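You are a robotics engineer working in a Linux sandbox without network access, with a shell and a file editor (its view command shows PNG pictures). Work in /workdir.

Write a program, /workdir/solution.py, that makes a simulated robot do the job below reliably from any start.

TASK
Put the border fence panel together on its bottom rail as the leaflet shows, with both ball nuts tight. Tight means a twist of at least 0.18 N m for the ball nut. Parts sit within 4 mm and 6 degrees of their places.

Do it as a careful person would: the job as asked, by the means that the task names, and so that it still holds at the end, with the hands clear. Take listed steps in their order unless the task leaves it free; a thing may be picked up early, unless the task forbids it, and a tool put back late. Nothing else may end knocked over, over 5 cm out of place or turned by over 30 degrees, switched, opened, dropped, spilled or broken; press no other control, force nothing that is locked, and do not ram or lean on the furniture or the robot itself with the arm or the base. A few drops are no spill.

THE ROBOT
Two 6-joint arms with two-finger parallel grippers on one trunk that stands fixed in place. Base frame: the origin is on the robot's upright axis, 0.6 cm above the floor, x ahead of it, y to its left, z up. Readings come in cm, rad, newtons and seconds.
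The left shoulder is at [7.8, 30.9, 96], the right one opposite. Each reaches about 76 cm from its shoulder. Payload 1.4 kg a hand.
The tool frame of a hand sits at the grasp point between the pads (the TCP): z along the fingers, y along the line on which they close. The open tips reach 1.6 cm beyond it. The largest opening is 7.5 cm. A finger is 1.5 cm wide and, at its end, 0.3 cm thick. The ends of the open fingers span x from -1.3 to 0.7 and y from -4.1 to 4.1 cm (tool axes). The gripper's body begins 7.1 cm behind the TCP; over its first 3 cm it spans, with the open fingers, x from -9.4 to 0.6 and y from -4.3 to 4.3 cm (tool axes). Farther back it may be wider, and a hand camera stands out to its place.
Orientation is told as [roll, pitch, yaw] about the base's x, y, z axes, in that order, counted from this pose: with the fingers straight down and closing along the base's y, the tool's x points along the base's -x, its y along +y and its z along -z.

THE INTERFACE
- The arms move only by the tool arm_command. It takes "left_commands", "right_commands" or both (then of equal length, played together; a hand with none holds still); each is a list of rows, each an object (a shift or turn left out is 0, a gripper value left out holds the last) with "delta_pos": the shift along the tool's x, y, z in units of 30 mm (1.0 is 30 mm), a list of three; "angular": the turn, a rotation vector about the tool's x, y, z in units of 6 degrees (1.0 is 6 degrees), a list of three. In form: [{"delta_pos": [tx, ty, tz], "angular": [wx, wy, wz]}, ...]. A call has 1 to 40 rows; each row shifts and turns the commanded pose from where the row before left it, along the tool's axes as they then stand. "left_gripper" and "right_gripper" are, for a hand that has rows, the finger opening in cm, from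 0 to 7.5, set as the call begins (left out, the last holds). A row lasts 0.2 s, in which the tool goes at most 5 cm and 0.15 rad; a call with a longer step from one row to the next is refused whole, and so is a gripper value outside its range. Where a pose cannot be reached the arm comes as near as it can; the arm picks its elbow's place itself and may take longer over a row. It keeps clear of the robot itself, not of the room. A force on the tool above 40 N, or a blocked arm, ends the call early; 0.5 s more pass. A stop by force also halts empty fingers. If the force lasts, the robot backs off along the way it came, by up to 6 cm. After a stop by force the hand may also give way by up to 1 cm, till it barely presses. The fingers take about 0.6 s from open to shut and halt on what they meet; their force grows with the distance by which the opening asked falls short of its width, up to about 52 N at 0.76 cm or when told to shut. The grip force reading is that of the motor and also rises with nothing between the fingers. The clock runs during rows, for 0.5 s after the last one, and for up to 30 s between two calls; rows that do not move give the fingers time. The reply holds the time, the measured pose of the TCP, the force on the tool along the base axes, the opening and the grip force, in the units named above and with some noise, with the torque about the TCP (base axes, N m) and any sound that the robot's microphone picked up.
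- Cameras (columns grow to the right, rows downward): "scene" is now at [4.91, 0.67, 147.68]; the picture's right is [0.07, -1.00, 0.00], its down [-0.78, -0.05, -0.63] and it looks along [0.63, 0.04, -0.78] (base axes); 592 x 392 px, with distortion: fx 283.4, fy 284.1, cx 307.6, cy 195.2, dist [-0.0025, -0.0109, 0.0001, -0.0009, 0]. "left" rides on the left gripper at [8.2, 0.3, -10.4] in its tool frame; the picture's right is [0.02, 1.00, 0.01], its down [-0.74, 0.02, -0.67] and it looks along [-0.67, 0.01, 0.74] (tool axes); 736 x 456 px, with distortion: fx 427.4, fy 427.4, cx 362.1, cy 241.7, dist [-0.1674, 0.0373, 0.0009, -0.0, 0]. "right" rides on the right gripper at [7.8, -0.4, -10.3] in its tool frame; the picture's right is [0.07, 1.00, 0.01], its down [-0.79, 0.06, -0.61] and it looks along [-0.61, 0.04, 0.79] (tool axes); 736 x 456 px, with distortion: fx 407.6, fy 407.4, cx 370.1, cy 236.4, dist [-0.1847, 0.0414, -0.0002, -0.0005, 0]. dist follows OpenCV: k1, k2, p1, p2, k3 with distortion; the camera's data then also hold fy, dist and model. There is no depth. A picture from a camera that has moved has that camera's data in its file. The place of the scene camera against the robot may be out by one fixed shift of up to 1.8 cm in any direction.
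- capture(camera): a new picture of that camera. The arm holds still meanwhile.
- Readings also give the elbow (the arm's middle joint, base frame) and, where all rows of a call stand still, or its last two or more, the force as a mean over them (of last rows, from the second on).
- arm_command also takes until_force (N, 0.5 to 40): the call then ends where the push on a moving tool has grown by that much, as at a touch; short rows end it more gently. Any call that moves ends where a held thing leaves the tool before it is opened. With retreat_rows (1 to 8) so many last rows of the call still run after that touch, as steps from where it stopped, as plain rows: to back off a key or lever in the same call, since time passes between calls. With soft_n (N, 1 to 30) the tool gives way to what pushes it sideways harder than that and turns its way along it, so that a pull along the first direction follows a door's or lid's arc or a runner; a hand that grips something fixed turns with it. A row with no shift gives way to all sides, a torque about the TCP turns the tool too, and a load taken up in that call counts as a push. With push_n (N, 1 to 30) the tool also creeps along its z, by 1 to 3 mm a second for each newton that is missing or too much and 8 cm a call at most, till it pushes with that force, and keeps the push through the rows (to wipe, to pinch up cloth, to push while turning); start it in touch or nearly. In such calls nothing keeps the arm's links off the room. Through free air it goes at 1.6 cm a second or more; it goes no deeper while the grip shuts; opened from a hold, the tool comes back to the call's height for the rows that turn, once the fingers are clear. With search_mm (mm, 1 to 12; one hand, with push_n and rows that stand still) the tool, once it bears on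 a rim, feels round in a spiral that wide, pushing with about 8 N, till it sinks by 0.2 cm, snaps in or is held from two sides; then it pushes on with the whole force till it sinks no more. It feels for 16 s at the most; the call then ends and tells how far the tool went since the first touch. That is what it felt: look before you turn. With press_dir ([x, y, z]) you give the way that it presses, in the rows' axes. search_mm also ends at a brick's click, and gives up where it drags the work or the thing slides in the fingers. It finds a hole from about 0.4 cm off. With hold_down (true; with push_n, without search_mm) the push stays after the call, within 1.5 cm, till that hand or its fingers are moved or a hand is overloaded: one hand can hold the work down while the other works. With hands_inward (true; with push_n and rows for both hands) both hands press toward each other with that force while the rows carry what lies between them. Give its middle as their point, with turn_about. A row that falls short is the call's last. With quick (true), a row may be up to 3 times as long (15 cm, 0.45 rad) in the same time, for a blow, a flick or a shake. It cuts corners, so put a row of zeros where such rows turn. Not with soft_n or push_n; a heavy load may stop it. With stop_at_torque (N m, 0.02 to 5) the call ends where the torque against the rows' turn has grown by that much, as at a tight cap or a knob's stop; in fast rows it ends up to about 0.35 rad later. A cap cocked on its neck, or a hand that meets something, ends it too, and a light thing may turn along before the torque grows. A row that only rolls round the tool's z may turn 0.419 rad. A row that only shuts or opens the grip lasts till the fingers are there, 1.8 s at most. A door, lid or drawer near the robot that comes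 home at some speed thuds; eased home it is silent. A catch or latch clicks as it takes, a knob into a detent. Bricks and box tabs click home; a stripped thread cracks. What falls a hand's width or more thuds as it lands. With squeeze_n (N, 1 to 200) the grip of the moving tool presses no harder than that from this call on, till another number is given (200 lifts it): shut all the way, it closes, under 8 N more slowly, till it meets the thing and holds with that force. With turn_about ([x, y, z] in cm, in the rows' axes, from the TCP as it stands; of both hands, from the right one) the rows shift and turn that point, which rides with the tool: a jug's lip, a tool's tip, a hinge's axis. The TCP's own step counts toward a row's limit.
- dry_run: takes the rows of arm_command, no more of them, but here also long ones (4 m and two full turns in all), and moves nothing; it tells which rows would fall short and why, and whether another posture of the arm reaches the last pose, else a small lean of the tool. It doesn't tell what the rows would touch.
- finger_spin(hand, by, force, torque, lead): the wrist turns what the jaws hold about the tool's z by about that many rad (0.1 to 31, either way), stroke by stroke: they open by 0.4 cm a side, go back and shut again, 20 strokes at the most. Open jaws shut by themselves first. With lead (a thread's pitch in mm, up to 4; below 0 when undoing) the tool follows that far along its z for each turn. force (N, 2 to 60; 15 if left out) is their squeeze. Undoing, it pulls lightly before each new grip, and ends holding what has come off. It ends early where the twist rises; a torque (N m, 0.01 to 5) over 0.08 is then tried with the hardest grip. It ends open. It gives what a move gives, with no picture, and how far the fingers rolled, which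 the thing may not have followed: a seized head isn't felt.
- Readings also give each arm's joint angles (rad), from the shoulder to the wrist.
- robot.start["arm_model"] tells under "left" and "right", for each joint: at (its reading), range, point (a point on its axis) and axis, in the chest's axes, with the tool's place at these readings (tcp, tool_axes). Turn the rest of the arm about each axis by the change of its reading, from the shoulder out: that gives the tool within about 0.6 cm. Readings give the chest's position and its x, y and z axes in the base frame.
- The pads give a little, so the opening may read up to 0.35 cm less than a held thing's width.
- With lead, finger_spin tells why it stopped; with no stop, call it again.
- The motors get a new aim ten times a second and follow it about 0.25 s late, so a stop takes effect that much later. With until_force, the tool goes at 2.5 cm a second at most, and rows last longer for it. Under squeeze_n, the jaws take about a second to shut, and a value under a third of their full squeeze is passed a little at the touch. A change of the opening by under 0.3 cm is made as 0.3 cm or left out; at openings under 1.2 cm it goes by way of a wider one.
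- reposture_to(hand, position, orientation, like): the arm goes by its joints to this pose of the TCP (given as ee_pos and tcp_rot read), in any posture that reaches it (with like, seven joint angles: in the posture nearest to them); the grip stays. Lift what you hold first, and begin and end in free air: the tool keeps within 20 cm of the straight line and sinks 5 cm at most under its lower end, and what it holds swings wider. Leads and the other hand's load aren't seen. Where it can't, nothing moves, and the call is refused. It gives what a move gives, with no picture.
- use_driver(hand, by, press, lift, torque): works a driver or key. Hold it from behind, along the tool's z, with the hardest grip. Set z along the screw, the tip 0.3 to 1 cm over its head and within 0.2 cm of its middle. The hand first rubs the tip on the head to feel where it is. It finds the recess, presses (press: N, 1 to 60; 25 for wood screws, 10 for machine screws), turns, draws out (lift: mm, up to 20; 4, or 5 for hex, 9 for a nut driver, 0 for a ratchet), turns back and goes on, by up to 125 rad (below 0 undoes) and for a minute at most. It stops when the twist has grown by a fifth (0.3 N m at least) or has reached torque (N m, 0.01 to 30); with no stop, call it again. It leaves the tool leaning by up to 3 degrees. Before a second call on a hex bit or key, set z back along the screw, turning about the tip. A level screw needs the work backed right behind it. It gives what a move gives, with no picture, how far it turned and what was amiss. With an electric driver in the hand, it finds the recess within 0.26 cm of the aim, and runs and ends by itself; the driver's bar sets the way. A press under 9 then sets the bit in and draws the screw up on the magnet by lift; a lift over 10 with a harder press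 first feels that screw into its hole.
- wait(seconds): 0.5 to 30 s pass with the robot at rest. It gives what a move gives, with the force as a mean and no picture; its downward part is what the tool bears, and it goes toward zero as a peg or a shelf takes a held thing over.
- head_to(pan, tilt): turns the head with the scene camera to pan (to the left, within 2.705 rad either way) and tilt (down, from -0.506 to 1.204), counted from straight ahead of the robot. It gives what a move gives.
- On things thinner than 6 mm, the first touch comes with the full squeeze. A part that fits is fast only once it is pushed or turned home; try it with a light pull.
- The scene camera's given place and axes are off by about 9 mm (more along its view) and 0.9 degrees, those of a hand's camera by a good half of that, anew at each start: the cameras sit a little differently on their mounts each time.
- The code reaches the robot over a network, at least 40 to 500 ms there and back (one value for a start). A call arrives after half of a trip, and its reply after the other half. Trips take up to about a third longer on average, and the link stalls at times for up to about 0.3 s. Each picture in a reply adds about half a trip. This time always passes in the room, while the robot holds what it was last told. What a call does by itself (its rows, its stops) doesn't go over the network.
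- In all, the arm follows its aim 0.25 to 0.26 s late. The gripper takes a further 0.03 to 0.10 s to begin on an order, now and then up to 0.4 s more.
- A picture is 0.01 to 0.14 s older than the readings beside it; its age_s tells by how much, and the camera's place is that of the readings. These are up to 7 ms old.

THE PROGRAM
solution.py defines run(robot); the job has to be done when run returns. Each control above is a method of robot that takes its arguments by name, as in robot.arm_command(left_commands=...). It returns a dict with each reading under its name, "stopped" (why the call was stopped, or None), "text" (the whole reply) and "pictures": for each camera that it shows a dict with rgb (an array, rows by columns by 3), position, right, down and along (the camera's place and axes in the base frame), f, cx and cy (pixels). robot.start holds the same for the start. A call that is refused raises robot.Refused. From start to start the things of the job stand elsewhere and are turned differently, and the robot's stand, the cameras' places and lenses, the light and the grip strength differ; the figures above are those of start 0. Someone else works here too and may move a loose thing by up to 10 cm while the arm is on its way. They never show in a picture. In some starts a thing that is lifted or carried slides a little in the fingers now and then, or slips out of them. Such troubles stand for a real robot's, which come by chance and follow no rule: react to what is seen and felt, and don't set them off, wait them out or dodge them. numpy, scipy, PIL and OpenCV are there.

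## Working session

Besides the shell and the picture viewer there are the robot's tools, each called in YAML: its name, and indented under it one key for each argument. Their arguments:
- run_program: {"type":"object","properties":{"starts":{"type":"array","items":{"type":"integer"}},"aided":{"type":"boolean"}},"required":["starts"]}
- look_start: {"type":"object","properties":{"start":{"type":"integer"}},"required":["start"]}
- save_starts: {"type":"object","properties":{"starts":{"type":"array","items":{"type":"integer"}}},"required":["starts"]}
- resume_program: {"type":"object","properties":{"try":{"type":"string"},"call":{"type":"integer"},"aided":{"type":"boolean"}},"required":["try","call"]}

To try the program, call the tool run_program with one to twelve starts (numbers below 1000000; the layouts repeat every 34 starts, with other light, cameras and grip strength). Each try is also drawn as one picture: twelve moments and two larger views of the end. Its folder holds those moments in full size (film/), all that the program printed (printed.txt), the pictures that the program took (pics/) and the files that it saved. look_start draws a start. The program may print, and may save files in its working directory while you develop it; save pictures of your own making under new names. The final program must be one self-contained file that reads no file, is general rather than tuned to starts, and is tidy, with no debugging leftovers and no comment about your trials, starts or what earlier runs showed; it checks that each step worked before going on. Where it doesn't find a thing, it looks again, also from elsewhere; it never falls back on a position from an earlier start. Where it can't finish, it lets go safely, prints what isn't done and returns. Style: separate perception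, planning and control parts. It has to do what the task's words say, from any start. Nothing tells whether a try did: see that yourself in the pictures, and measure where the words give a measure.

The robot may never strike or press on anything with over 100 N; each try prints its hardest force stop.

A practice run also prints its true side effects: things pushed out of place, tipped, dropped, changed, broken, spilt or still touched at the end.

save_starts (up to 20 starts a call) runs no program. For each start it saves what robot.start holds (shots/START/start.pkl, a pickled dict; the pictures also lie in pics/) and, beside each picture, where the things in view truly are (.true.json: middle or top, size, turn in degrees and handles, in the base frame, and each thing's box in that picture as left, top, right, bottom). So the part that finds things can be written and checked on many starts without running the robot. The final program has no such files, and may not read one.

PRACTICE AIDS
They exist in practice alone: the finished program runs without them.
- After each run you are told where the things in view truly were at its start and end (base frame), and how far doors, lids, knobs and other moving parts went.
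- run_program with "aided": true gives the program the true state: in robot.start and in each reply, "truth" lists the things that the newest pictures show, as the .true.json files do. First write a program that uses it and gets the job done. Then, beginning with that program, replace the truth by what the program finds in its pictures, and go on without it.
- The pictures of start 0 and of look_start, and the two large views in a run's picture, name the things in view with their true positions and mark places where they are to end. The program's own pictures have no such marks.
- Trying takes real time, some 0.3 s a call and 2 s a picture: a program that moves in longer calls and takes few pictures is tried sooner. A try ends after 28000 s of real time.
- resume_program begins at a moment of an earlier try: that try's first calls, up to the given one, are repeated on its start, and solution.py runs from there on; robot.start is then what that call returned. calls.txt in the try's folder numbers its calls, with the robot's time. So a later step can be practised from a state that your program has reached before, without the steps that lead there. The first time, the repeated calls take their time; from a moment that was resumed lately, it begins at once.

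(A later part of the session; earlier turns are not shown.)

```bash
cd /workdir/dev; cat src/10_model.py
```

```text
"""Puts the border fence panel together on its bottom rail.

Model:       geometry helpers, the arms' kinematics and the shapes of the kit.
Perception:  outlines are fitted to pictures; one Kalman filter holds every
             part's pose together with the arms' and cameras' errors.
Planning:    grasps, view points and collision-free paths.
Control:     arm motion, the skills (pick, align, insert, screw) and the job.

Lengths are in cm and angles in rad. Poses are 4 x 4 matrices; a twist is
[shift, turn] in the axes of the frame that it moves.
"""
import contextlib
import functools
import itertools
from dataclasses import dataclass

import cv2
import numpy as np
from scipy.spatial.distance import cdist
from scipy.spatial.transform import Rotation

# =============================================================================
# Model: geometry
# =============================================================================

X, Y, Z = 0, 1, 2
UP = np.array([0.0, 0.0, 1.0])
DEG = np.pi / 180
QUARTER = np.pi / 2


def pose(axes=None, place=(0, 0, 0)):
    result = np.eye(4)
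    if axes is not None:
        result[:3, :3] = axes
    result[:3, 3] = place
    return result


def shift(x=0.0, y=0.0, z=0.0):
    """A translation; the lengths may be arrays."""
    place = np.stack(np.broadcast_arrays(x, y, z), axis=-1)
    result = np.tile(np.eye(4), place.shape[:-1] + (1, 1))
    result[..., :3, 3] = place
    return result


def turn(axis, angle):
    """Rotation about a coordinate axis; the angle may be an array."""
    i, j = (axis + 1) % 3, (axis + 2) % 3
    result = np.zeros(np.shape(angle) + (4, 4))
    result[..., axis, axis] = result[..., 3, 3] = 1
    result[..., i, i] = result[..., j, j] = np.cos(angle)
    result[..., j, i] = np.sin(angle)
    result[..., i, j] = -result[..., j, i]
    return result


def inverse(frame):
    return np.linalg.inv(frame)


def apply(frame, points):
    return np.asarray(points, float) @ frame[:3, :3].T + frame[:3, 3]


def norm(vectors):
    return np.linalg.norm(vectors, axis=-1)


def unit(vectors):
    return vectors / (norm(vectors)[..., None] + 1e-12)


def from_twist(twist):
    return pose(cv2.Rodrigues(np.asarray(twist[3:6], float))[0], twist[:3])


def to_twist(frame):
    return np.r_[frame[:3, 3], Rotation.from_matrix(frame[:3, :3]).as_rotvec()]


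def adjoint(frame):
    """Carries a twist from the axes of a frame to those of its parent."""
    result = np.zeros((6, 6))
    result[:3, :3] = result[3:, 3:] = frame[:3, :3]
    result[:3, 3:] = np.cross(frame[:3, 3], frame[:3, :3].T).T
    return result


def between(first, last, share):
    return first @ from_twist(share * to_twist(inverse(first) @ last))


def heading(frame):
    return np.arctan2(frame[1, 0], frame[0, 0])


def lean(frame):
    return np.arccos(np.clip(frame[2, 2], -1, 1))


def wrap(angle, period=2 * np.pi):
    return (angle + period / 2) % period - period / 2


# =============================================================================
# Model: arm kinematics, from the arm's foot at shoulder height
# =============================================================================

SIDES = {"left": 1, "right": -1}
JOINT_AXES = (Z, Y, Y, Y, Z, X)
LINK_STEPS = np.array([(0, 0, 0), (2, 0, 0), (0, 0, 26.4), (24.5, 0, 6), (7.4, 0, 0), (0, 0, 0)])
FULL_SPAN, STRAIGHT_ELBOW = 51.6, -1.33
FLANGE = pose([[0, 0, 1], [0, 1, 0], [-1, 0, 0]], (16.63, 0, -4.4))
JOINT_LOW = np.array([-2.2, -1.536, -1.536, -1.536, -1.45, -2.059])
JOINT_HIGH = np.array([2.2, 2.059, 1.483, 1.536, 1.45, 2.059])
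FINGERS_DOWN = np.diag([-1.0, 1.0, -1.0, 1.0])
LINK_MASSES = np.array([0, 1.5, 1.0, 0.45, 0.4, 0.7])
LINK_CENTRES = np.array([(0, 0, 0), (0, 0, 13), (12, 0, 5), (5, 0, 2), (2, 0, 0), (8, 0, -1)], float)


def tool_axes(yaw, tilt):
    """Fingers down, then leaning by tilt toward the compass direction yaw."""
    return turn(Z, yaw) @ turn(Y, -np.asarray(tilt)) @ FINGERS_DOWN


def link_frames(joints):
    """The six links and the tool, for one or many sets of joint angles."""
    frames = []
    for k, axis in enumerate(JOINT_AXES):
        step = turn(axis, joints[..., k])
        step[..., :3, 3] = LINK_STEPS[k]
        frames.append(frames[-1] @ step if frames else step)
    return np.stack(frames + [frames[-1] @ FLANGE], axis=-3)


def forward(joints):
    return link_frames(joints)[..., 6, :, :]


def solve_joints(tool):
    """Elbow-up joint angles for one or many tool poses; NaN if out of reach."""
    upper, fore = LINK_STEPS[2, 2], norm(LINK_STEPS[3])
    wrist = tool @ inverse(FLANGE)
    yaw = np.arctan2(wrist[..., 1, 3], wrist[..., 0, 3])
    wrist = turn(Z, -yaw) @ wrist
    side = np.arcsin(np.clip(wrist[..., 1, 0], -1, 1))
    pitch = np.arctan2(-wrist[..., 2, 0], wrist[..., 0, 0])
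    out = wrist[..., 0, 3] - LINK_STEPS[1, 0] - LINK_STEPS[4, 0] * np.cos(pitch)
    rise = wrist[..., 2, 3] + LINK_STEPS[4, 0] * np.sin(pitch)
    span = np.hypot(out, rise)
    with np.errstate(invalid="ignore"):
        at_shoulder = np.arccos((upper ** 2 + span ** 2 - fore ** 2) / (2 * upper * span))
        at_elbow = np.arccos((upper ** 2 + fore ** 2 - span ** 2) / (2 * upper * fore))
    shoulder = QUARTER - np.arctan2(rise, out) - at_shoulder
    elbow = QUARTER + np.arctan2(LINK_STEPS[3, 2], LINK_STEPS[3, 0]) - at_elbow
    rest = turn(Z, -side) @ turn(Y, -pitch) @ wrist
    roll = np.arctan2(rest[..., 2, 1], rest[..., 1, 1])
    return np.stack([yaw, shoulder, elbow, pitch - shoulder - elbow, side, roll], axis=-1)


def joint_twists(frames, seen_from):
    """Columns: the twist of a frame for a unit turn of each joint."""
    local = inverse(seen_from) @ frames[:6]
    axes = local[range(6), :3, JOINT_AXES]
    return np.vstack([np.cross(local[:, :3, 3], axes).T, axes.T])


def gravity_torques(joints):
    frames = link_frames(joints)[..., :6, :, :]
    origins = frames[..., :3, 3]
    centres = np.einsum("...kij,kj->...ki", frames[..., :3, :3], LINK_CENTRES) + origins
    torques = []
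    for k, axis in enumerate(JOINT_AXES):
        lever = np.einsum("k,...ki->...i", LINK_MASSES[k:], centres[..., k:, :] - origins[..., k:k + 1, :])
        along = frames[..., k, :3, axis]
        torques.append(0.0981 * (along[..., 1] * lever[..., 0] - along[..., 0] * lever[..., 1]))
    return np.stack(torques, axis=-1)


# =============================================================================
# Model: shapes
# =============================================================================

SLAB_NORMALS = unit(np.array([v for v in itertools.product((1, 0, -1), repeat=3) if v > (0, 0, 0)], float))


def ring(z, half_x, half_y=None, sides=4, x=0.0, y=0.0, bevel=0.0):
    """A level, anticlockwise outline: a rectangle, a bevelled square or a circle."""
    if bevel:
        cut = 1 - bevel
        corners = np.array([(1, -cut), (1, cut), (cut, 1), (-cut, 1), (-1, cut), (-1, -cut), (-cut, -1), (cut, -1)])
    elif sides == 4:
        corners = np.array([(1, -1), (1, 1), (-1, 1), (-1, -1)])
    else:
        angles = np.arange(sides) * 2 * np.pi / sides
        corners = np.c_[np.cos(angles), np.sin(angles)]
    return np.c_[corners * (half_x, half_y or half_x) + (x, y), np.full(len(corners), z)]


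class Shape:
    """A union of roughly convex solids, with the edges that a camera can see. If it is motley,
    its solids differ in colour and show against each other."""

    def __init__(self, is_motley=False):
        self.is_motley, self.solids = is_motley, []
        self.ends = np.zeros((0, 2, 3))
        self.normals = np.zeros((0, 2, 3))
        self.owner = np.zeros(0, int)
        self.is_rim = np.zeros(0, bool)

    def _add_edges(self, starts, stops, first, second, is_rim=False):
        count = starts.size // 3
        self.ends = np.r_[self.ends, np.stack([starts, stops], -2).reshape(-1, 2, 3)]
        self.normals = np.r_[self.normals, np.stack([first, second], -2).reshape(-1, 2, 3)]
        self.owner = np.r_[self.owner, np.full(count, len(self.solids) - 1)]
        self.is_rim = np.r_[self.is_rim, np.full(count, is_rim)]

    def skin(self, rings, foot=True, head=True, outline=True):
        """Adds the solid through the rings; foot and head tell if its end edges show."""
        rings = np.array(rings)
        self.solids.append(rings.reshape(-1, 3))
        if outline:
            following = np.roll(rings, -1, axis=1)
            walls = unit(np.cross(following[1:] - rings[:-1], rings[1:] - following[:-1]))
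            cap = np.tile(UP, (1, rings.shape[1], 1))
            faces = np.r_[-cap, walls, cap]
            levels = slice(0 if foot else 1, None if head else -1)
            self._add_edges(rings[levels], following[levels], faces[:-1][levels], faces[1:][levels])
            self._add_edges(rings[:-1], rings[1:], walls, np.roll(walls, 1, axis=1))
        return self

    def solid(self, levels, foot=True, head=True, outline=True, **section):
        return self.skin([ring(*level, **section) for level in levels], foot, head, outline)

    def hole(self, z, half, facing=1, **section):
        """Adds the rim of a hole in the solid added last."""
        rim = ring(z, half, **section)
        following = np.roll(rim, -1, axis=0)
        outward = unit(rim + following - 2 * rim.mean(axis=0))
        self._add_edges(rim, following, np.tile(facing * UP, (len(rim), 1)), outward, True)
        return self

    def _spread_inside(self, count):
        """Points well inside the solids that lie far from each other."""
        random, pool = np.random.default_rng(0), []
        for solid in self.solids:
            ends = solid[random.integers(len(solid), size=(2, 200))]
            points, middle = ends[0] + random.uniform(size=(200, 1)) * (ends[1] - ends[0]), solid.mean(axis=0)
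            pool.append(middle + (points - middle) * np.maximum(0.6, 1 - 3 / np.ptp(solid, axis=0)))
        pool = np.concatenate(pool)
        chosen = [pool[norm(pool - self.centre).argmin()]]
        while len(chosen) < count:
            chosen.append(pool[cdist(pool, chosen).min(axis=1).argmax()])
        return np.array(chosen)

    def finish(self):
        reach = [points @ SLAB_NORMALS.T for points in self.solids]
        self.slabs = np.array([(r.min(axis=0), r.max(axis=0)) for r in reach])
        self.boxes = np.array([(points.min(axis=0), points.max(axis=0)) for points in self.solids])
        low, high = self.boxes[:, 0].min(axis=0), self.boxes[:, 1].max(axis=0)
        self.centre, self.extent = (low + high) / 2, high - low
        self.core = self._spread_inside(14)
        return self


RAIL_FEET, HOLE_FLOOR, RAIL_TOP = 0.8, 1.2, 3.6
PICKET_PLACES, POST_PLACES = (-8.4, -2.8, 2.8, 8.4), (-14.0, 14.0)
SHOE_HEIGHT = 1.7
PLAIN_LENGTH, TWISTED_LENGTH = 19.5, 21.5
POST_SHOULDER, POST_LENGTH = 16.0, 18.0
TOP_RAIL_THICKNESS = 0.8
BALL_HEIGHT, BALL_RADIUS = 2.67, 1.6
THREAD_LEAD = 0.125 / (2 * np.pi)
SOCKET_DEPTH = 1.6
BOARD_THICKNESS = 0.9
RACK_FLOOR, RACK_TOP, RACK_DEPTH = 1.2, 3.9, 9.5
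RACK_POSTS, RACK_PICKETS = (-4.0, 4.0), (-8.7, -2.9, 2.9, 8.7)


def bottom_rail_shape():
    shape = Shape().solid([(RAIL_FEET, 16, 1.6), (RAIL_TOP, 16, 1.6)], foot=False)
    for x in PICKET_PLACES:
        shape.hole(RAIL_TOP, 0.65, x=x)
    for x in POST_PLACES:
        shape.hole(RAIL_TOP, 1.05, x=x)
    for x in POST_PLACES:
        shape.solid([(0, 2, 6.5), (RAIL_FEET, 2, 6.5)], x=x)
    return shape.finish()


def top_rail_shape():
    shape = Shape().solid([(0, 15.5, 1.25), (TOP_RAIL_THICKNESS, 15.5, 1.25)])
    for z, facing in ((TOP_RAIL_THICKNESS, 1), (0, -1)):
        for x in PICKET_PLACES:
            shape.hole(z, 0.72, facing, x=x)
        for x in POST_PLACES:
            shape.hole(z, 0.5, facing, x=x, sides=16)
    return shape.finish()


def shoe_shape():
    shape = Shape().solid([(0, 1.4), (0.9, 1.4), (SHOE_HEIGHT, 0.9)], bevel=0.13)
    return shape.hole(SHOE_HEIGHT, 0.65).hole(0, 0.65, -1).finish()


def picket_shape(length, twist=None):
    """A square bar; between the two heights of a twist it makes one whole turn."""
    foot, head = [(0, 0.42), (0.18, 0.6)], [(length - 0.18, 0.6), (length, 0.42)]
    if twist is None:
        return Shape().solid(foot + head, bevel=0.1).finish()
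    low, high = twist
    shape = Shape().solid(foot + [(low, 0.6)], head=False, bevel=0.1).solid([(high, 0.6)] + head, foot=False, bevel=0.1)
    rings = [apply(turn(Z, 2 * np.pi * share), ring(low + share * (high - low), 0.6, bevel=0.1))
             for share in np.linspace(0, 1, 33)]
    shape.skin(rings, foot=False, head=False)
    shape.normals[(np.ptp(shape.ends[..., 2], axis=1) == 0) & (shape.owner == 2)] = 0
    return shape.finish()


def post_shape():
    shape = Shape().solid([(0, 1.0), (POST_SHOULDER, 1.0)], bevel=0.13)
    stud = [(POST_SHOULDER, 0.38), (POST_LENGTH - 0.1, 0.38), (POST_LENGTH, 0.3)]
    return shape.solid(stud, foot=False, sides=16).finish()


def nut_shape():
    angles = np.linspace(-0.9, 1.5, 16)
    ball = zip(BALL_HEIGHT + BALL_RADIUS * np.sin(angles), BALL_RADIUS * np.cos(angles))
    shape = Shape().solid([(0, 1.1), (1.35, 1.1)], sides=28).hole(0, 0.4, -1, sides=12)
    return shape.solid(ball, sides=28).finish()


def finial_shape():
    collar = [(2.45, 0.42), (2.8, 0.8), (3.05, 0.45)]
    bud = [(3.1, 0.45), (3.5, 0.94), (3.8, 1.07), (4.2, 1.1), (4.6, 0.95), (5.2, 0.7), (6.0, 0.22)]
    return Shape().solid([(0, 1.0), (2.0, 1.0)]).solid(collar, sides=16).solid(bud, sides=24).finish()


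def board_shape(reach=(13.2, 13.8, 13.2, 13.8), is_rack=False):
    """A board that reaches so far toward +x, +y, -x and -y. The rack has two blocks in which the
    bars stand, the pickets' toward +y. Its depth varies, so of its board only the sides are fitted."""
    right, back, left, front = reach
    levels = [(z, (right + left) / 2, (back + front) / 2) for z in (0, BOARD_THICKNESS)]
    shape = Shape(is_motley=True).solid(levels, x=(right - left) / 2, y=(back - front) / 2)
    if is_rack:
        shape.normals[np.ptp(shape.ends[..., 0], axis=1) > 0] = 0
        for y, halves in ((0, (7.0, 1.9)), (RACK_DEPTH, (11.6, 1.5))):
            shape.solid([(BOARD_THICKNESS, *halves), (RACK_TOP, *halves)], foot=False, y=y)
    return shape.finish()


def loaded_rack_shape():
    """The rack as it is first looked for: with the outlines of the bars that stand in it."""
    shape = board_shape((13.15, 13.0, 13.15, 12.0), is_rack=True)
    for x in RACK_POSTS:
        shape.solid([(RACK_TOP, 1.0), (RACK_FLOOR + POST_SHOULDER, 1.0)], foot=False, x=x, bevel=0.13)
    for x in RACK_PICKETS:
        shape.solid([(RACK_TOP, 0.6), (RACK_FLOOR + PLAIN_LENGTH, 0.6)], foot=False, head=False, x=x, y=RACK_DEPTH)
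    return shape


def leaflet_shape():
    """A card that leans back, toward +y, in three strips."""
    shape, edges = Shape(), [ring(24.6 * share, 20.0, 0.05, y=13.5 * share) for share in (0, 0.25, 0.6, 1)]
    for k in range(3):
        shape.skin(edges[k:k + 2], foot=k == 0, head=k == 2)
    return shape.finish()


@dataclass(frozen=True, eq=False)
class Kind:
    """A sort of thing: how it looks, its turning symmetry, how many the kit has, its width in
    the grip, its mass in kg, and the leans in which it can lie besides standing upright."""
    name: str
    shape: Shape
    material: str
    period: float
    count: int = 1
    width: float = 0.0
    mass: float = 0.0
    leans: tuple = ()

    @functools.lru_cache(maxsize=64)
    def resting(self, leaning, size):
        """The pose in which it rests with this lean, with its middle over the origin."""
        turned = turn(Y, leaning)
        lowest = min(apply(turned, solid)[:, 2].min() for solid in self.shape.solids)
        return shift(*-size * np.r_[apply(turned, self.shape.centre)[:2], lowest]) @ turned


BOTTOM_RAIL = Kind("bottom rail", bottom_rail_shape(), "steel", np.pi)
SHOE = Kind("picket shoe", shoe_shape(), "iron", QUARTER, 4, 2.8, 0.05, (QUARTER, np.pi))
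PLAIN = Kind("plain picket", picket_shape(PLAIN_LENGTH), "steel", QUARTER, 2, 1.2, 0.22, (QUARTER,))
TWISTED = Kind("twisted picket", picket_shape(TWISTED_LENGTH, (6.1, 15.45)), "steel", QUARTER, 2, 1.2, 0.24, (QUARTER,))
POST = Kind("end post", post_shape(), "steel", QUARTER, 2, 2.0, 0.15, (QUARTER,))
TOP_RAIL = Kind("punched top rail", top_rail_shape(), "steel", np.pi, 1, 2.5, 0.4)
NUT = Kind("ball nut", nut_shape(), "iron", 15 * DEG, 2, 2 * BALL_RADIUS, 0.12, (79 * DEG, 45 * DEG))
FINIAL = Kind("bud finial", finial_shape(), "brass", QUARTER, 4, 2.0, 0.07, (88.5 * DEG,))
RACK = Kind("bar rack", loaded_rack_shape(), "wood", 2 * np.pi)
BOARD = Kind("board", board_shape(), "wood", 2 * np.pi)
LEAFLET = Kind("leaflet", leaflet_shape(), "paper", 2 * np.pi)
BARS = (POST, PLAIN, TWISTED)
FIXTURES = (BOTTOM_RAIL, LEAFLET, RACK, BOARD)
LOOSE_KINDS = (*BARS, TOP_RAIL, SHOE, NUT, FINIAL)

# Sections of a finger: z, back x, front x, inner and outer y from the opening.
FINGER_SECTIONS = np.array([
    (-7.0, -9.4, 0.8, 0.1, 2.0), (-4.3, -9.4, 0.8, 0.1, 2.0), (-3.2, -5.85, 0.70, 0.40, 1.49),
    (-2.0, -3.95, 0.67, 0.20, 1.0), (-0.9, -2.65, 0.65, 0.06, 0.65), (0.3, -1.55, 0.63, 0.0, 0.495),
    (1.48, -0.5, 0.6, 0.0, 0.29), (1.63, -0.35, 0.5, 0.04, 0.27)])
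FULL_OPENING, PALM = 7.5, -5.7


def hand_shape(opening):
    """The fingers, whose ends have an outline, and the body behind them."""
    shape = Shape()
    for side in (1, -1):
        rings = [ring(z, (front - back) / 2, (outer - inner) / 2, x=(front + back) / 2,
                      y=side * (opening + inner + outer) / 2) for z, back, front, inner, outer in FINGER_SECTIONS]
        shape.skin(rings[4:], foot=False).skin(rings[2:5], foot=False, head=False).skin(rings[:3], outline=False)
    return shape.solid([(-9, 5.1, 4.4), (PALM, 5.1, 4.4)], outline=False, x=-4.3).finish()


def hand_spheres(opening, camera):
    """Rows of x, y, z and radius that cover the gripper and its camera, in tool axes."""
    spheres = []
    for z in (1.4, 0.7, 0.0, -0.9, -1.9, -3.0, -4.8):
        back, front, inner, outer = (np.interp(z, FINGER_SECTIONS[:, 0], c) for c in FINGER_SECTIONS[:, 1:].T)
        radius = outer / 2
        for x in np.linspace(back + radius, front - radius, max(2, round((front - back) / (0.6 + radius)))):
            spheres += [(x, side * (opening / 2 + radius), z, radius) for side in (1, -1)]
    spheres += [(x, y, -7.1, 1.6) for x in np.linspace(-8, -0.8, 4) for y in (-3.0, 0, 3.0)]
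    spheres += [(-8.0, 0, -9.4, 1.8)] + [(-4.4, 0, z, 3.2) for z in (-11, -14.5, -18)]
    housing = camera[:3, 3] - 1.6 * camera[:3, 2]
    spheres += [(*point, 0.8) for point in np.linspace((-1, 0, -12.5), housing, 8)[:-1]]
    return np.array(spheres + [(*housing, 1.9)])


# The plate on which the arms stand, and the mast of the head.
ROBOT_BODY = Shape().solid([(70, 17, 42), (90, 17, 42)], x=-3).solid([(90, 9.5, 12), (140, 9.5, 12)], x=-2.5).finish()

# Link number, then x, y, z and radius in that link's axes.
LINK_SPHERES = np.array(
    [(1, 0, 0, z, 4.2) for z in (7, 14, 21, 27)] + [(2, x, 0, 6, 3.8) for x in (2, 8, 13.5, 19, 24.5)]
    + [(3, 3.0, 0, 4.5, 4.0), (3, 7.4, 0, 5.2, 3.6), (3, 7.4, 0, 7.5, 3.6)])
```

```bash
cd /workdir/dev; cat src/30_belief.py
```

```text
# =============================================================================
# Perception: one Kalman filter over the arms, the cameras and the parts
# =============================================================================

JITTER = 0.0015
LARGEST_ELBOW_ERROR = 0.15
USUAL_BENCH_HEIGHT = 74.0
SUSPECT, SEEN, SURE = 0, 1, 2
NEW_SIDE = np.cos(14 * DEG)


def fit_floor(seen, shape):
    """The covariance that is left in even the best fit, largest along the line of sight."""
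    sight = np.r_[shape.centre - inverse(seen)[:3, 3], np.zeros(4)]
    spin = 0.0015 + 0.005 * norm(sight) / shape.extent[0] ** 2
    floor = np.diag(np.square([0.012] * 3 + [0.0015, 0.0015, spin, 0.002])) + 0.005 ** 2 * np.outer(sight, sight)
    return floor * (30 if shape.is_motley else 1)


class Frame:
    """An uncertain pose, in the world or riding on another frame."""

    def __init__(self, world, local, spread, parent=None):
        self.world, self.local, self.parent = world, local, parent
        self.slot = world.allot(self, spread)

    @property
    def pose(self):
        return self.local if self.parent is None else self.parent.pose @ self.local

    def sensitivity(self):
        """This frame's twist for a unit error of each unknown of the filter."""
        if self.parent is None:
            rows = np.zeros((6, len(self.world.covariance)))
        else:
            rows = adjoint(inverse(self.local)) @ self.parent.sensitivity()
        rows[:, self.slot] += np.eye(6)
        return rows

    def correct(self, change):
        self.local = self.local @ from_twist(change)

    def loosen(self, spread, about=None):
        """Admits an unseen move, given as spreads in the axes of the world pose 'about'."""
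        carry = np.eye(6) if about is None else adjoint(inverse(self.pose) @ about)
        self.world.covariance[self.slot, self.slot] += (carry * np.square(spread)) @ carry.T

    def reset(self, place, spread, about=None):
        self.local = place if self.parent is None else inverse(self.parent.pose) @ place
        self.world.covariance[self.slot, :] = self.world.covariance[:, self.slot] = 0
        self.loosen(spread, about)

    def ride_on(self, parent):
        place, rows = self.pose, self.sensitivity()
        self.parent, self.local = parent, place
        if parent is not None:
            self.local = inverse(parent.pose) @ place
            rows -= adjoint(inverse(self.local)) @ parent.sensitivity()
        change = np.eye(len(self.world.covariance))
        change[self.slot] = rows
        self.world.covariance = change @ self.world.covariance @ change.T


class Part(Frame):
    """A thing on the bench. It has a seat once it is fitted.

    A loose part is only a suspect till a hand has seen it, and is sure once seen from a second side.
    """
    is_tight = False

    def __init__(self, world, kind, place, parent):
        super().__init__(world, inverse(parent.pose) @ place, np.zeros(6), parent)
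        self.kind, self.shape, self.seat, self.setbacks = kind, kind.shape, None, 0
        self.certainty, self.first_bearing = SURE if kind in FIXTURES else SUSPECT, None
        world.parts.append(self)

    def note_sighting(self, camera):
        bearing = unit(camera.pose[:3, 3] - self.centre)
        if self.certainty == SUSPECT:
            self.certainty, self.first_bearing = SEEN, bearing
        elif self.certainty == SEEN and self.world.missing(self.kind) and bearing @ self.first_bearing < NEW_SIDE:
            self.certainty = SURE

    @property
    def size(self):
        return self.world.size_of(self.kind)

    @property
    def centre(self):
        return self.point(*self.shape.centre)

    @property
    def is_held(self):
        return isinstance(self.parent, Arm)

    @property
    def is_loose(self):
        return self.kind in LOOSE_KINDS and not (self.seat or self.is_held)

    @property
    def is_locked(self):
        """Whether it is kept in its seat by a part fitted later, or by its own thread."""
        keepers = {SHOE: (PLAIN, TWISTED), TOP_RAIL: (NUT,), **dict.fromkeys(BARS, (TOP_RAIL,))}.get(self.kind, ())
        seats = [other.seat for other in self.world.of_kind(*keepers) if other.seat and self.seat]
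        return self.is_tight or any(self.kind is not SHOE or seat.x == self.seat.x for seat in seats)

    def upset(self, far):
        """Admits that it may have slid in the fingers, or been pushed along the bench, by about so far."""
        if self.is_held:
            self.loosen(far * np.array([0.6, 0.03, 0.6, 0.03, 0.2, 0.03]), self.parent.pose)
        else:
            turning = min(2 * far / self.shape.extent[0], 0.3 if self.kind in FIXTURES else 0.5)
            self.loosen([far, far, 0.01, 0.001, 0.001, turning], shift(*self.centre))

    def come_to_rest(self, place):
        """It has sunk to the height and the lean of this pose, about where it was."""
        middle = shift(*self.centre)
        offset = to_twist(inverse(middle) @ self.pose @ inverse(place) @ middle)
        resting = middle @ from_twist(offset * (1, 1, 0, 0, 0, 1)) @ inverse(middle) @ place
        self.local = inverse(self.parent.pose) @ resting
        self.upset(0.3 * abs(offset[Z]))

    def point(self, x=0.0, y=0.0, z=0.0):
        return apply(self.pose, self.size * np.array([x, y, z]))


class Arm:
    """Where an arm truly is, given its readings and its estimated errors.

    Each joint is off by a constant, by sag under gravity, by flex under the motor's effort,
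    by backlash, by more near full stretch, and by a little jitter that is new at each move.
    The foot seems shifted by so much that fingers pointing down are about where they are read.
    """

    def __init__(self, world, name, reply, shot):
        self.world, self.name = world, name
        self.nominal_foot = shift(6, 30 * SIDES[name], 96)
        self.foot = Frame(world, self.nominal_foot @ turn(Y, -0.015), [2.5, 2.0, 1.5, 0.006, 0.01, 0.005])
        self.errors = np.array([[0] * 6, [0, 0, 0, 0.006, 0.006, 0], [-0.06] * 6, [-0.002] * 6, [0] * 6, [0] * 6], float)
        self.slot = world.allot(self, np.ravel([
            [0.01, 0.01, 0.012, 0.065, 0.03, 0.045], [0, 0.001, 0.002, 0.006, 0.008, 0.008],
            [0.06] * 6, [0.002] * 6, [0.03] * 6, [JITTER] * 6]))
        usual = shift(42, 25 * SIDES[name], 85) @ FINGERS_DOWN
        self.joints = self.command = solve_joints(inverse(self.nominal_foot) @ usual)
        world.constrain(self.sensitivity()[:3], apply(inverse(self.pose), usual[:3, 3]), [0.4, 0.4, 0.2])
        self.command, self.lens = None, Picture(shot)
        self.read(reply)
        mount = inverse(self.nominal_foot @ forward(self.joints)) @ self.lens.told_pose
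        self.camera = Frame(world, mount, [0.45, 0.45, 0.55, 0.005, 0.005, 0.005], self)

    def read(self, reply):
        axes = Rotation.from_euler("xyz", reply[f"{self.name}_tcp_rot"]).as_matrix()
        tool = inverse(self.nominal_foot) @ pose(axes, reply[f"{self.name}_ee_pos"]) @ FINGERS_DOWN
        side, raw = SIDES[self.name], reply[f"{self.name}_joint angles"]
        joints = np.array([-side * raw[0], raw[1], raw[3] - QUARTER, raw[4], side * (raw[5] - QUARTER), -side * raw[6]])
        links, weights = link_frames(joints), np.repeat([0.05, 0.5], 3)
        twists = joint_twists(links, links[6]) * weights[:, None]
        miss = to_twist(inverse(links[6]) @ tool) * weights
        joints += np.linalg.solve(twists.T @ twists + np.eye(6), twists.T @ miss).clip(-0.002, 0.002)
        if self.command is None:
            self.command = joints
        else:
            self._renew_jitter(np.abs(joints - self.joints))
        self.joints = joints
        self.opening = reply[f"{self.name}_finger_gap"]
        self.force = np.array(reply.get(f"{self.name}_mean force", reply[f"{self.name}_ft_force"]))
        self.moment = np.array(reply[f"{self.name}_moment"])

    def _renew_jitter(self, travel):
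        kept = np.exp(-np.maximum(travel - 0.001, 0) / 0.08)
        slot = np.arange(self.slot.stop - 6, self.slot.stop)
        covariance = self.world.covariance
        covariance[slot, :] *= kept[:, None]
        covariance[:, slot] *= kept
        covariance[slot, slot] += (1 - kept ** 2) * JITTER ** 2
        self.errors[-1] *= kept

    def _stretch(self, joints):
        """The share of the foot's seeming shift that is lost, since a nearly straight elbow cannot account for it."""
        half_bend = (joints[..., 2] - STRAIGHT_ELBOW) / 2
        x, y, z = (self.foot.pose - self.nominal_foot)[:3, 3]
        bearing, slant = joints[..., 0], joints[..., 1] + half_bend
        outward = (x * np.cos(bearing) + y * np.sin(bearing)) * np.sin(slant) + z * np.cos(slant)
        utmost = np.maximum(half_bend - np.copysign(LARGEST_ELBOW_ERROR / 2, outward), 0)
        possible = FULL_SPAN * np.abs(np.cos(utmost) - np.cos(half_bend))
        return np.maximum(1 - possible / (np.abs(outward) + 1e-6), 0)

    def _stand(self, joints):
        lost = np.multiply.outer((self.nominal_foot - self.foot.pose)[:2, 3], self._stretch(joints))
        return shift(*lost) @ self.foot.pose

    def _error_terms(self, joints, effort):
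        sag, ones = gravity_torques(joints), np.ones_like(joints)
        backlash = np.tanh(effort / 0.004 - sag / 0.05)
        return np.stack([ones, sag, effort * ones, backlash, self._stretch(joints)[..., None] * ones, ones], axis=-2)

    def deviation(self, joints, effort=0.0):
        return (self._error_terms(joints, effort) * self.errors).sum(axis=-2)

    def links(self, joints, effort=0.0):
        true = joints + self.deviation(joints, effort)
        return self._stand(true)[..., None, :, :] @ link_frames(true)

    @property
    def effort(self):
        return np.clip(self.command - self.joints, -0.08, 0.08)

    @property
    def pose(self):
        return self.links(self.joints, self.effort)[6]

    @property
    def load(self):
        return next((part for part in self.world.parts if part.parent is self), None)

    def solve(self, tool):
        """The joint readings at which the tool truly has this pose."""
        true = solve_joints(inverse(self.foot.pose) @ tool)
        far = self._stretch(true) > 0
        for _ in range(5 * far.any()):
            true[far] = solve_joints(inverse(self._stand(true[far])) @ tool[far])
        return true - self.deviation(true)

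    def joint_room(self, joints):
        """Distance to the stretched elbow or to the nearest limit, which holds for the read and the true angles."""
        offsets = self.errors[0]
        room = np.minimum(joints + offsets.clip(max=0) - JOINT_LOW, JOINT_HIGH - joints - offsets.clip(min=0))
        return np.nan_to_num(np.minimum(room.min(axis=-1), (joints[..., 2] + 1.2) / 3), nan=-1.0)

    def upset(self, far):
        """Admits that the hand may be off by about so far in this posture."""
        slot = np.arange(self.slot.stop - 6, self.slot.stop)
        self.world.covariance[slot, slot] += (0.008 * far) ** 2

    def sensitivity(self):
        links = self.links(self.joints, self.effort)
        rows = adjoint(inverse(links[6]) @ self.foot.pose) @ self.foot.sensitivity()
        twists = joint_twists(links, links[6])
        rows[:, self.slot] = np.hstack([twists * term for term in self._error_terms(self.joints, self.effort)])
        return rows

    def correct(self, change):
        self.errors += change.reshape(self.errors.shape)

    def spheres(self, joints, opening, cargo=None):
        """Centres and radii of spheres that cover the arm, and a cargo given in tool axes."""
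        hand = hand_spheres(opening, self.camera.local)
        if cargo is not None:
            hand = np.r_[hand, cargo]
        links = self.links(joints)
        frames = links[..., LINK_SPHERES[:, 0].astype(int), :3, :]
        on_links = np.einsum("...kij,kj->...ki", frames[..., :3], LINK_SPHERES[:, 1:4]) + frames[..., 3]
        on_hand = hand[:, :3] @ np.swapaxes(links[..., 6, :3, :3], -1, -2) + links[..., 6, None, :3, 3]
        return np.concatenate([on_links, on_hand], axis=-2), np.r_[LINK_SPHERES[:, 4], hand[:, 3]]


class KitSize:
    """The factor by which all parts differ from their nominal size."""

    def __init__(self, world):
        self.value = 1.0
        self.slot = world.allot(self, [0.04])

    def correct(self, change):
        self.value *= np.exp(change[0])


class World:
    """All that is known about where things are, with one joint covariance."""

    def __init__(self):
        self.covariance = np.zeros((0, 0))
        self.members, self.parts, self.clutter = [], [], []
        self.arms, self.head, self.rail, self.front, self.clue = {}, None, None, None, None
        self.kit = KitSize(self)
        self.table = Frame(self, shift(z=USUAL_BENCH_HEIGHT), [0, 0, 1.5, 0.002, 0.002, 0])

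    @property
    def size(self):
        return self.kit.value

    @property
    def bench(self):
        return self.table.pose[2, 3]

    def size_of(self, kind):
        return 1.0 if kind is LEAFLET else self.size

    def allot(self, member, spread):
        start = len(self.covariance)
        self.covariance = np.pad(self.covariance, (0, len(spread)))
        self.covariance[start:, start:] = np.diag(np.square(spread))
        self.members.append(member)
        return slice(start, start + len(spread))

    def forget(self, part):
        self.parts.remove(part)
        self.members.remove(part)
        self.covariance = np.delete(np.delete(self.covariance, part.slot, 0), part.slot, 1)
        for member in self.members:
            if member.slot.start > part.slot.start:
                member.slot = slice(member.slot.start - 6, member.slot.stop - 6)

    @property
    def load(self):
        return next((part for part in self.parts if part.is_held), None)

    def other(self, arm):
        return next(each for each in self.arms.values() if each is not arm)

    def nearest_arm(self, point):
        return min(self.arms.values(), key=lambda arm: norm(arm.foot.pose[:3, 3] - point))

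    def of_kind(self, *kinds):
        return [part for part in self.parts if part.kind in kinds]

    def missing(self, *kinds):
        return max(0, sum(kind.count for kind in kinds) - sum(part.certainty == SURE for part in self.of_kind(*kinds)))

    @property
    def unsure(self):
        return [part for part in self.parts if part.certainty < SURE]

    @property
    def suspects(self):
        return [part for part in self.parts if part.certainty == SUSPECT]

    def inside_boards(self, points):
        """How far the points lie inside the edge of a board; negative off the boards."""
        depth = np.full(np.shape(points)[:-1], -99.0)
        for board in self.of_kind(RACK, BOARD):
            local, (low, high) = apply(inverse(board.pose), points)[..., :2], board.shape.boxes[0, :, :2] * self.size
            depth = np.maximum(depth, np.minimum(high - local, local - low).min(axis=-1))
        return depth

    def off_chocks(self, points):
        """How far the points lie from that half of the board on which the top rail's chocks stand."""
        board = self.of_kind(BOARD)[0]
        along, back, _ = np.moveaxis((points - board.centre) @ board.pose[:3, :3], -1, 0)
        side = np.sign((self.rail.centre - board.centre) @ board.pose[:3, 0])
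        return np.maximum(np.abs(along * side - 7) - 3, np.abs(back) - 10)

    def inside_bench(self, points):
        """How far the points lie inside that part of the bench on which the kit is laid out."""
        along, back, _ = np.moveaxis(apply(inverse(self.front), points), -1, 0)
        return np.minimum(68 - np.abs(along), np.minimum(back, 66 - back))

    def support(self, points):
        """Height of the bench, or of a board on it, under the points."""
        return self.bench + BOARD_THICKNESS * self.size * (self.inside_boards(points) > 0)

    def on_rail(self, x, z):
        return self.rail.pose @ shift(x * self.size, 0, z * self.size)

    def absorb(self, rows, information, pull):
        """Kalman update by evidence, in information form, on rows @ error."""
        cross = self.covariance @ rows.T
        gain = cross @ np.linalg.inv(np.eye(len(rows)) + information @ rows @ cross)
        self.covariance -= gain @ information @ cross.T
        self.covariance = (self.covariance + self.covariance.T) / 2
        change = gain @ pull
        for member in self.members:
            member.correct(change[member.slot])

    def constrain(self, rows, misses, spreads):
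        weights = np.diag(1 / np.square(spreads))
        self.absorb(np.atleast_2d(rows), weights, weights @ misses)

    @staticmethod
    def relative_rows(frame, reference):
        """The twist of a frame against a reference frame, for each unknown of the filter."""
        return frame.sensitivity() - adjoint(inverse(frame.pose) @ reference.pose) @ reference.sensitivity()

    def doubt(self, frame, reference, point):
        """Covariance, in world axes, of a point riding on a frame, against a reference frame."""
        rows = (adjoint(shift(*-point) @ frame.pose) @ self.relative_rows(frame, reference))[:3]
        return rows @ self.covariance @ rows.T

    def seize(self, arm, part):
        """The fingers have shut on a part. It now rides on the tool, midway between them and,
        unless their gap shows that they hold it over its corners, square to them."""
        part.ride_on(arm)
        part.seat = None
        part.loosen([0.05, 0.3, 0.05, 0.04, 0.015, 0.04], arm.pose)
        along, _, height = apply(inverse(part.local), (0, 0, 0.8))
        middle = (along * (part.kind is TOP_RAIL), 0, BALL_HEIGHT * self.size if part.kind is NUT else height)
        is_round = part.kind is NUT or (part.kind is FINIAL and height > 3)
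        flat_axes = [] if is_round else [Z]
        if not is_round and (arm.opening < part.kind.width * self.size + 0.02 or part.kind is TOP_RAIL):
            flat_axes.append(np.abs(part.local[1, :2]).argmin())
            if part.kind is not TOP_RAIL:
                part.correct([0, 0, 0, 0, 0, wrap(np.arctan2(part.local[1, 1], part.local[1, 0]), QUARTER)])
        else:
            part.loosen([0, 0, 0, 0, 0, 0.12])
        middle, axes = apply(part.local, middle), part.local[:3, flat_axes].T
        rows = adjoint(shift(*-middle) @ part.local) @ self.relative_rows(part, arm)
        self.constrain(np.r_[rows[[Y]], np.cross(axes, (0, 1, 0)) @ rows[3:]],
                       -np.r_[middle[Y], axes[:, Y]], [0.03] + [0.015] * len(axes))

    def lose(self, part):
        """The part is no longer where it was; it is to be looked for near there."""
        self.clue = part.centre
        self.forget(part)

    def screen(self, eye, owner, ignore=()):
        """What may block the view from the pose 'eye' of a camera on the arm 'owner'."""
        to_eye = inverse(eye)
        solids = [(to_eye @ part.pose, part.shape.slabs[int(part.kind is RACK):] * part.size, 0.06)
                  for part in self.parts if part not in ignore and part.kind is not BOARD]
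        solids.append((to_eye, ROBOT_BODY.slabs[:1], 0.0))
        spheres = [np.zeros((0, 4))]
        for arm in self.arms.values():
            hand = inverse(arm.camera.local) if arm is owner else to_eye @ arm.pose
            if arm not in ignore:
                solids.append((hand, hand_shape(arm.opening).slabs, 0.1 if arm is owner else 0.3))
            if arm is not owner:
                centres, radii = arm.spheres(arm.joints, arm.opening)
                spheres.append(np.c_[apply(to_eye, centres), radii + 0.3][radii > 0.78])
        return Screen(solids, np.vstack(spheres))

    def in_view(self, lens, eye, owner, points, ignore=()):
        seen = apply(inverse(eye), points)
        return lens.shows(seen) & ~self.screen(eye, owner, ignore).hides(seen)

    def share_in_view(self, lens, eye, owner, part, ignore=()):
        """How much of a part a camera sees. A bar cannot be told without its top."""
        shape = part.shape
        points = apply(part.pose, np.r_[shape.core, [UP * (shape.extent[2] + 0.5)]] * part.size)
        shown = self.in_view(lens, eye, owner, points, [part, *ignore])
        return shown[:-1].mean() * (shown[-1] or part.kind not in BARS)

    def match(self, picture, camera, thing):
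        """Fits a part, or an arm's fingers, to a picture. Changes nothing."""
        is_part = isinstance(thing, Part)
        rows = np.r_[self.relative_rows(thing, camera), np.zeros((1, len(self.covariance)))]
        rows[6, self.kit.slot] = is_part
        shape, size = (thing.shape, thing.size) if is_part else (hand_shape(thing.opening), 1.0)
        seen = inverse(camera.pose) @ thing.pose
        floor = fit_floor(seen, shape)
        screen = self.screen(camera.pose, camera.parent, [thing] + self.suspects * (camera is not self.head))
        fit = OutlineFitter(picture, shape, seen, size, rows @ self.covariance @ rows.T + floor, screen).fit()
        if fit:
            fit.rows, fit.floor = rows, floor
        return fit

    def accept(self, fit):
        soften = np.linalg.inv(np.eye(7) + fit.information @ fit.floor)
        self.absorb(fit.rows, soften @ fit.information, soften @ fit.pull)

    def measure(self, picture, camera, thing, merit=0.55, upset=0.0):
        """Updates the filter by a sighting of enough merit, trying also if the thing was upset by so far.

        Gives the fit, or None if the thing is out of view.
        """
        fit, kept = self.match(picture, camera, thing), self.covariance.copy()
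        for share, gain in ((0.25, 0.06), (1, 0.12)):
            if fit and upset and fit.merit < 0.85:
                arms = set(self.arms.values()) & ({thing.parent} ^ {camera.parent})
                thing.upset(share * upset * (0.2 if thing.parent in arms or thing.is_locked else 1))
                for arm in arms:
                    arm.upset(share * upset)
                moved = self.match(picture, camera, thing)
                if moved and moved.shown > 0.6 * fit.shown and moved.merit > max(0.62, fit.merit + gain):
                    fit, kept = moved, self.covariance.copy()
        self.covariance = kept
        if fit and fit.merit >= merit:
            self.accept(fit)
        return fit

    def tie(self, part, camera, fit):
        """Notes no more of a sighting than the part's heading, and that it lies on that line of sight."""
        eye, axes = camera.pose[:3, 3], part.pose[:3, :3]
        sight = apply(part.pose @ from_twist(fit.change), part.shape.centre * part.size) - eye
        spot = eye + sight * (part.centre - eye)[2] / sight[2]
        place = shift(*spot) @ turn(Z, axes[2] @ fit.change[3:6]) @ shift(*-part.centre) @ part.pose
        part.local = inverse(part.parent.pose) @ place
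        across = np.linalg.svd((sight @ axes)[None])[2][1:]
        self.constrain(across @ self.relative_rows(part, camera)[:3], [0, 0], [0.4, 0.4])
```

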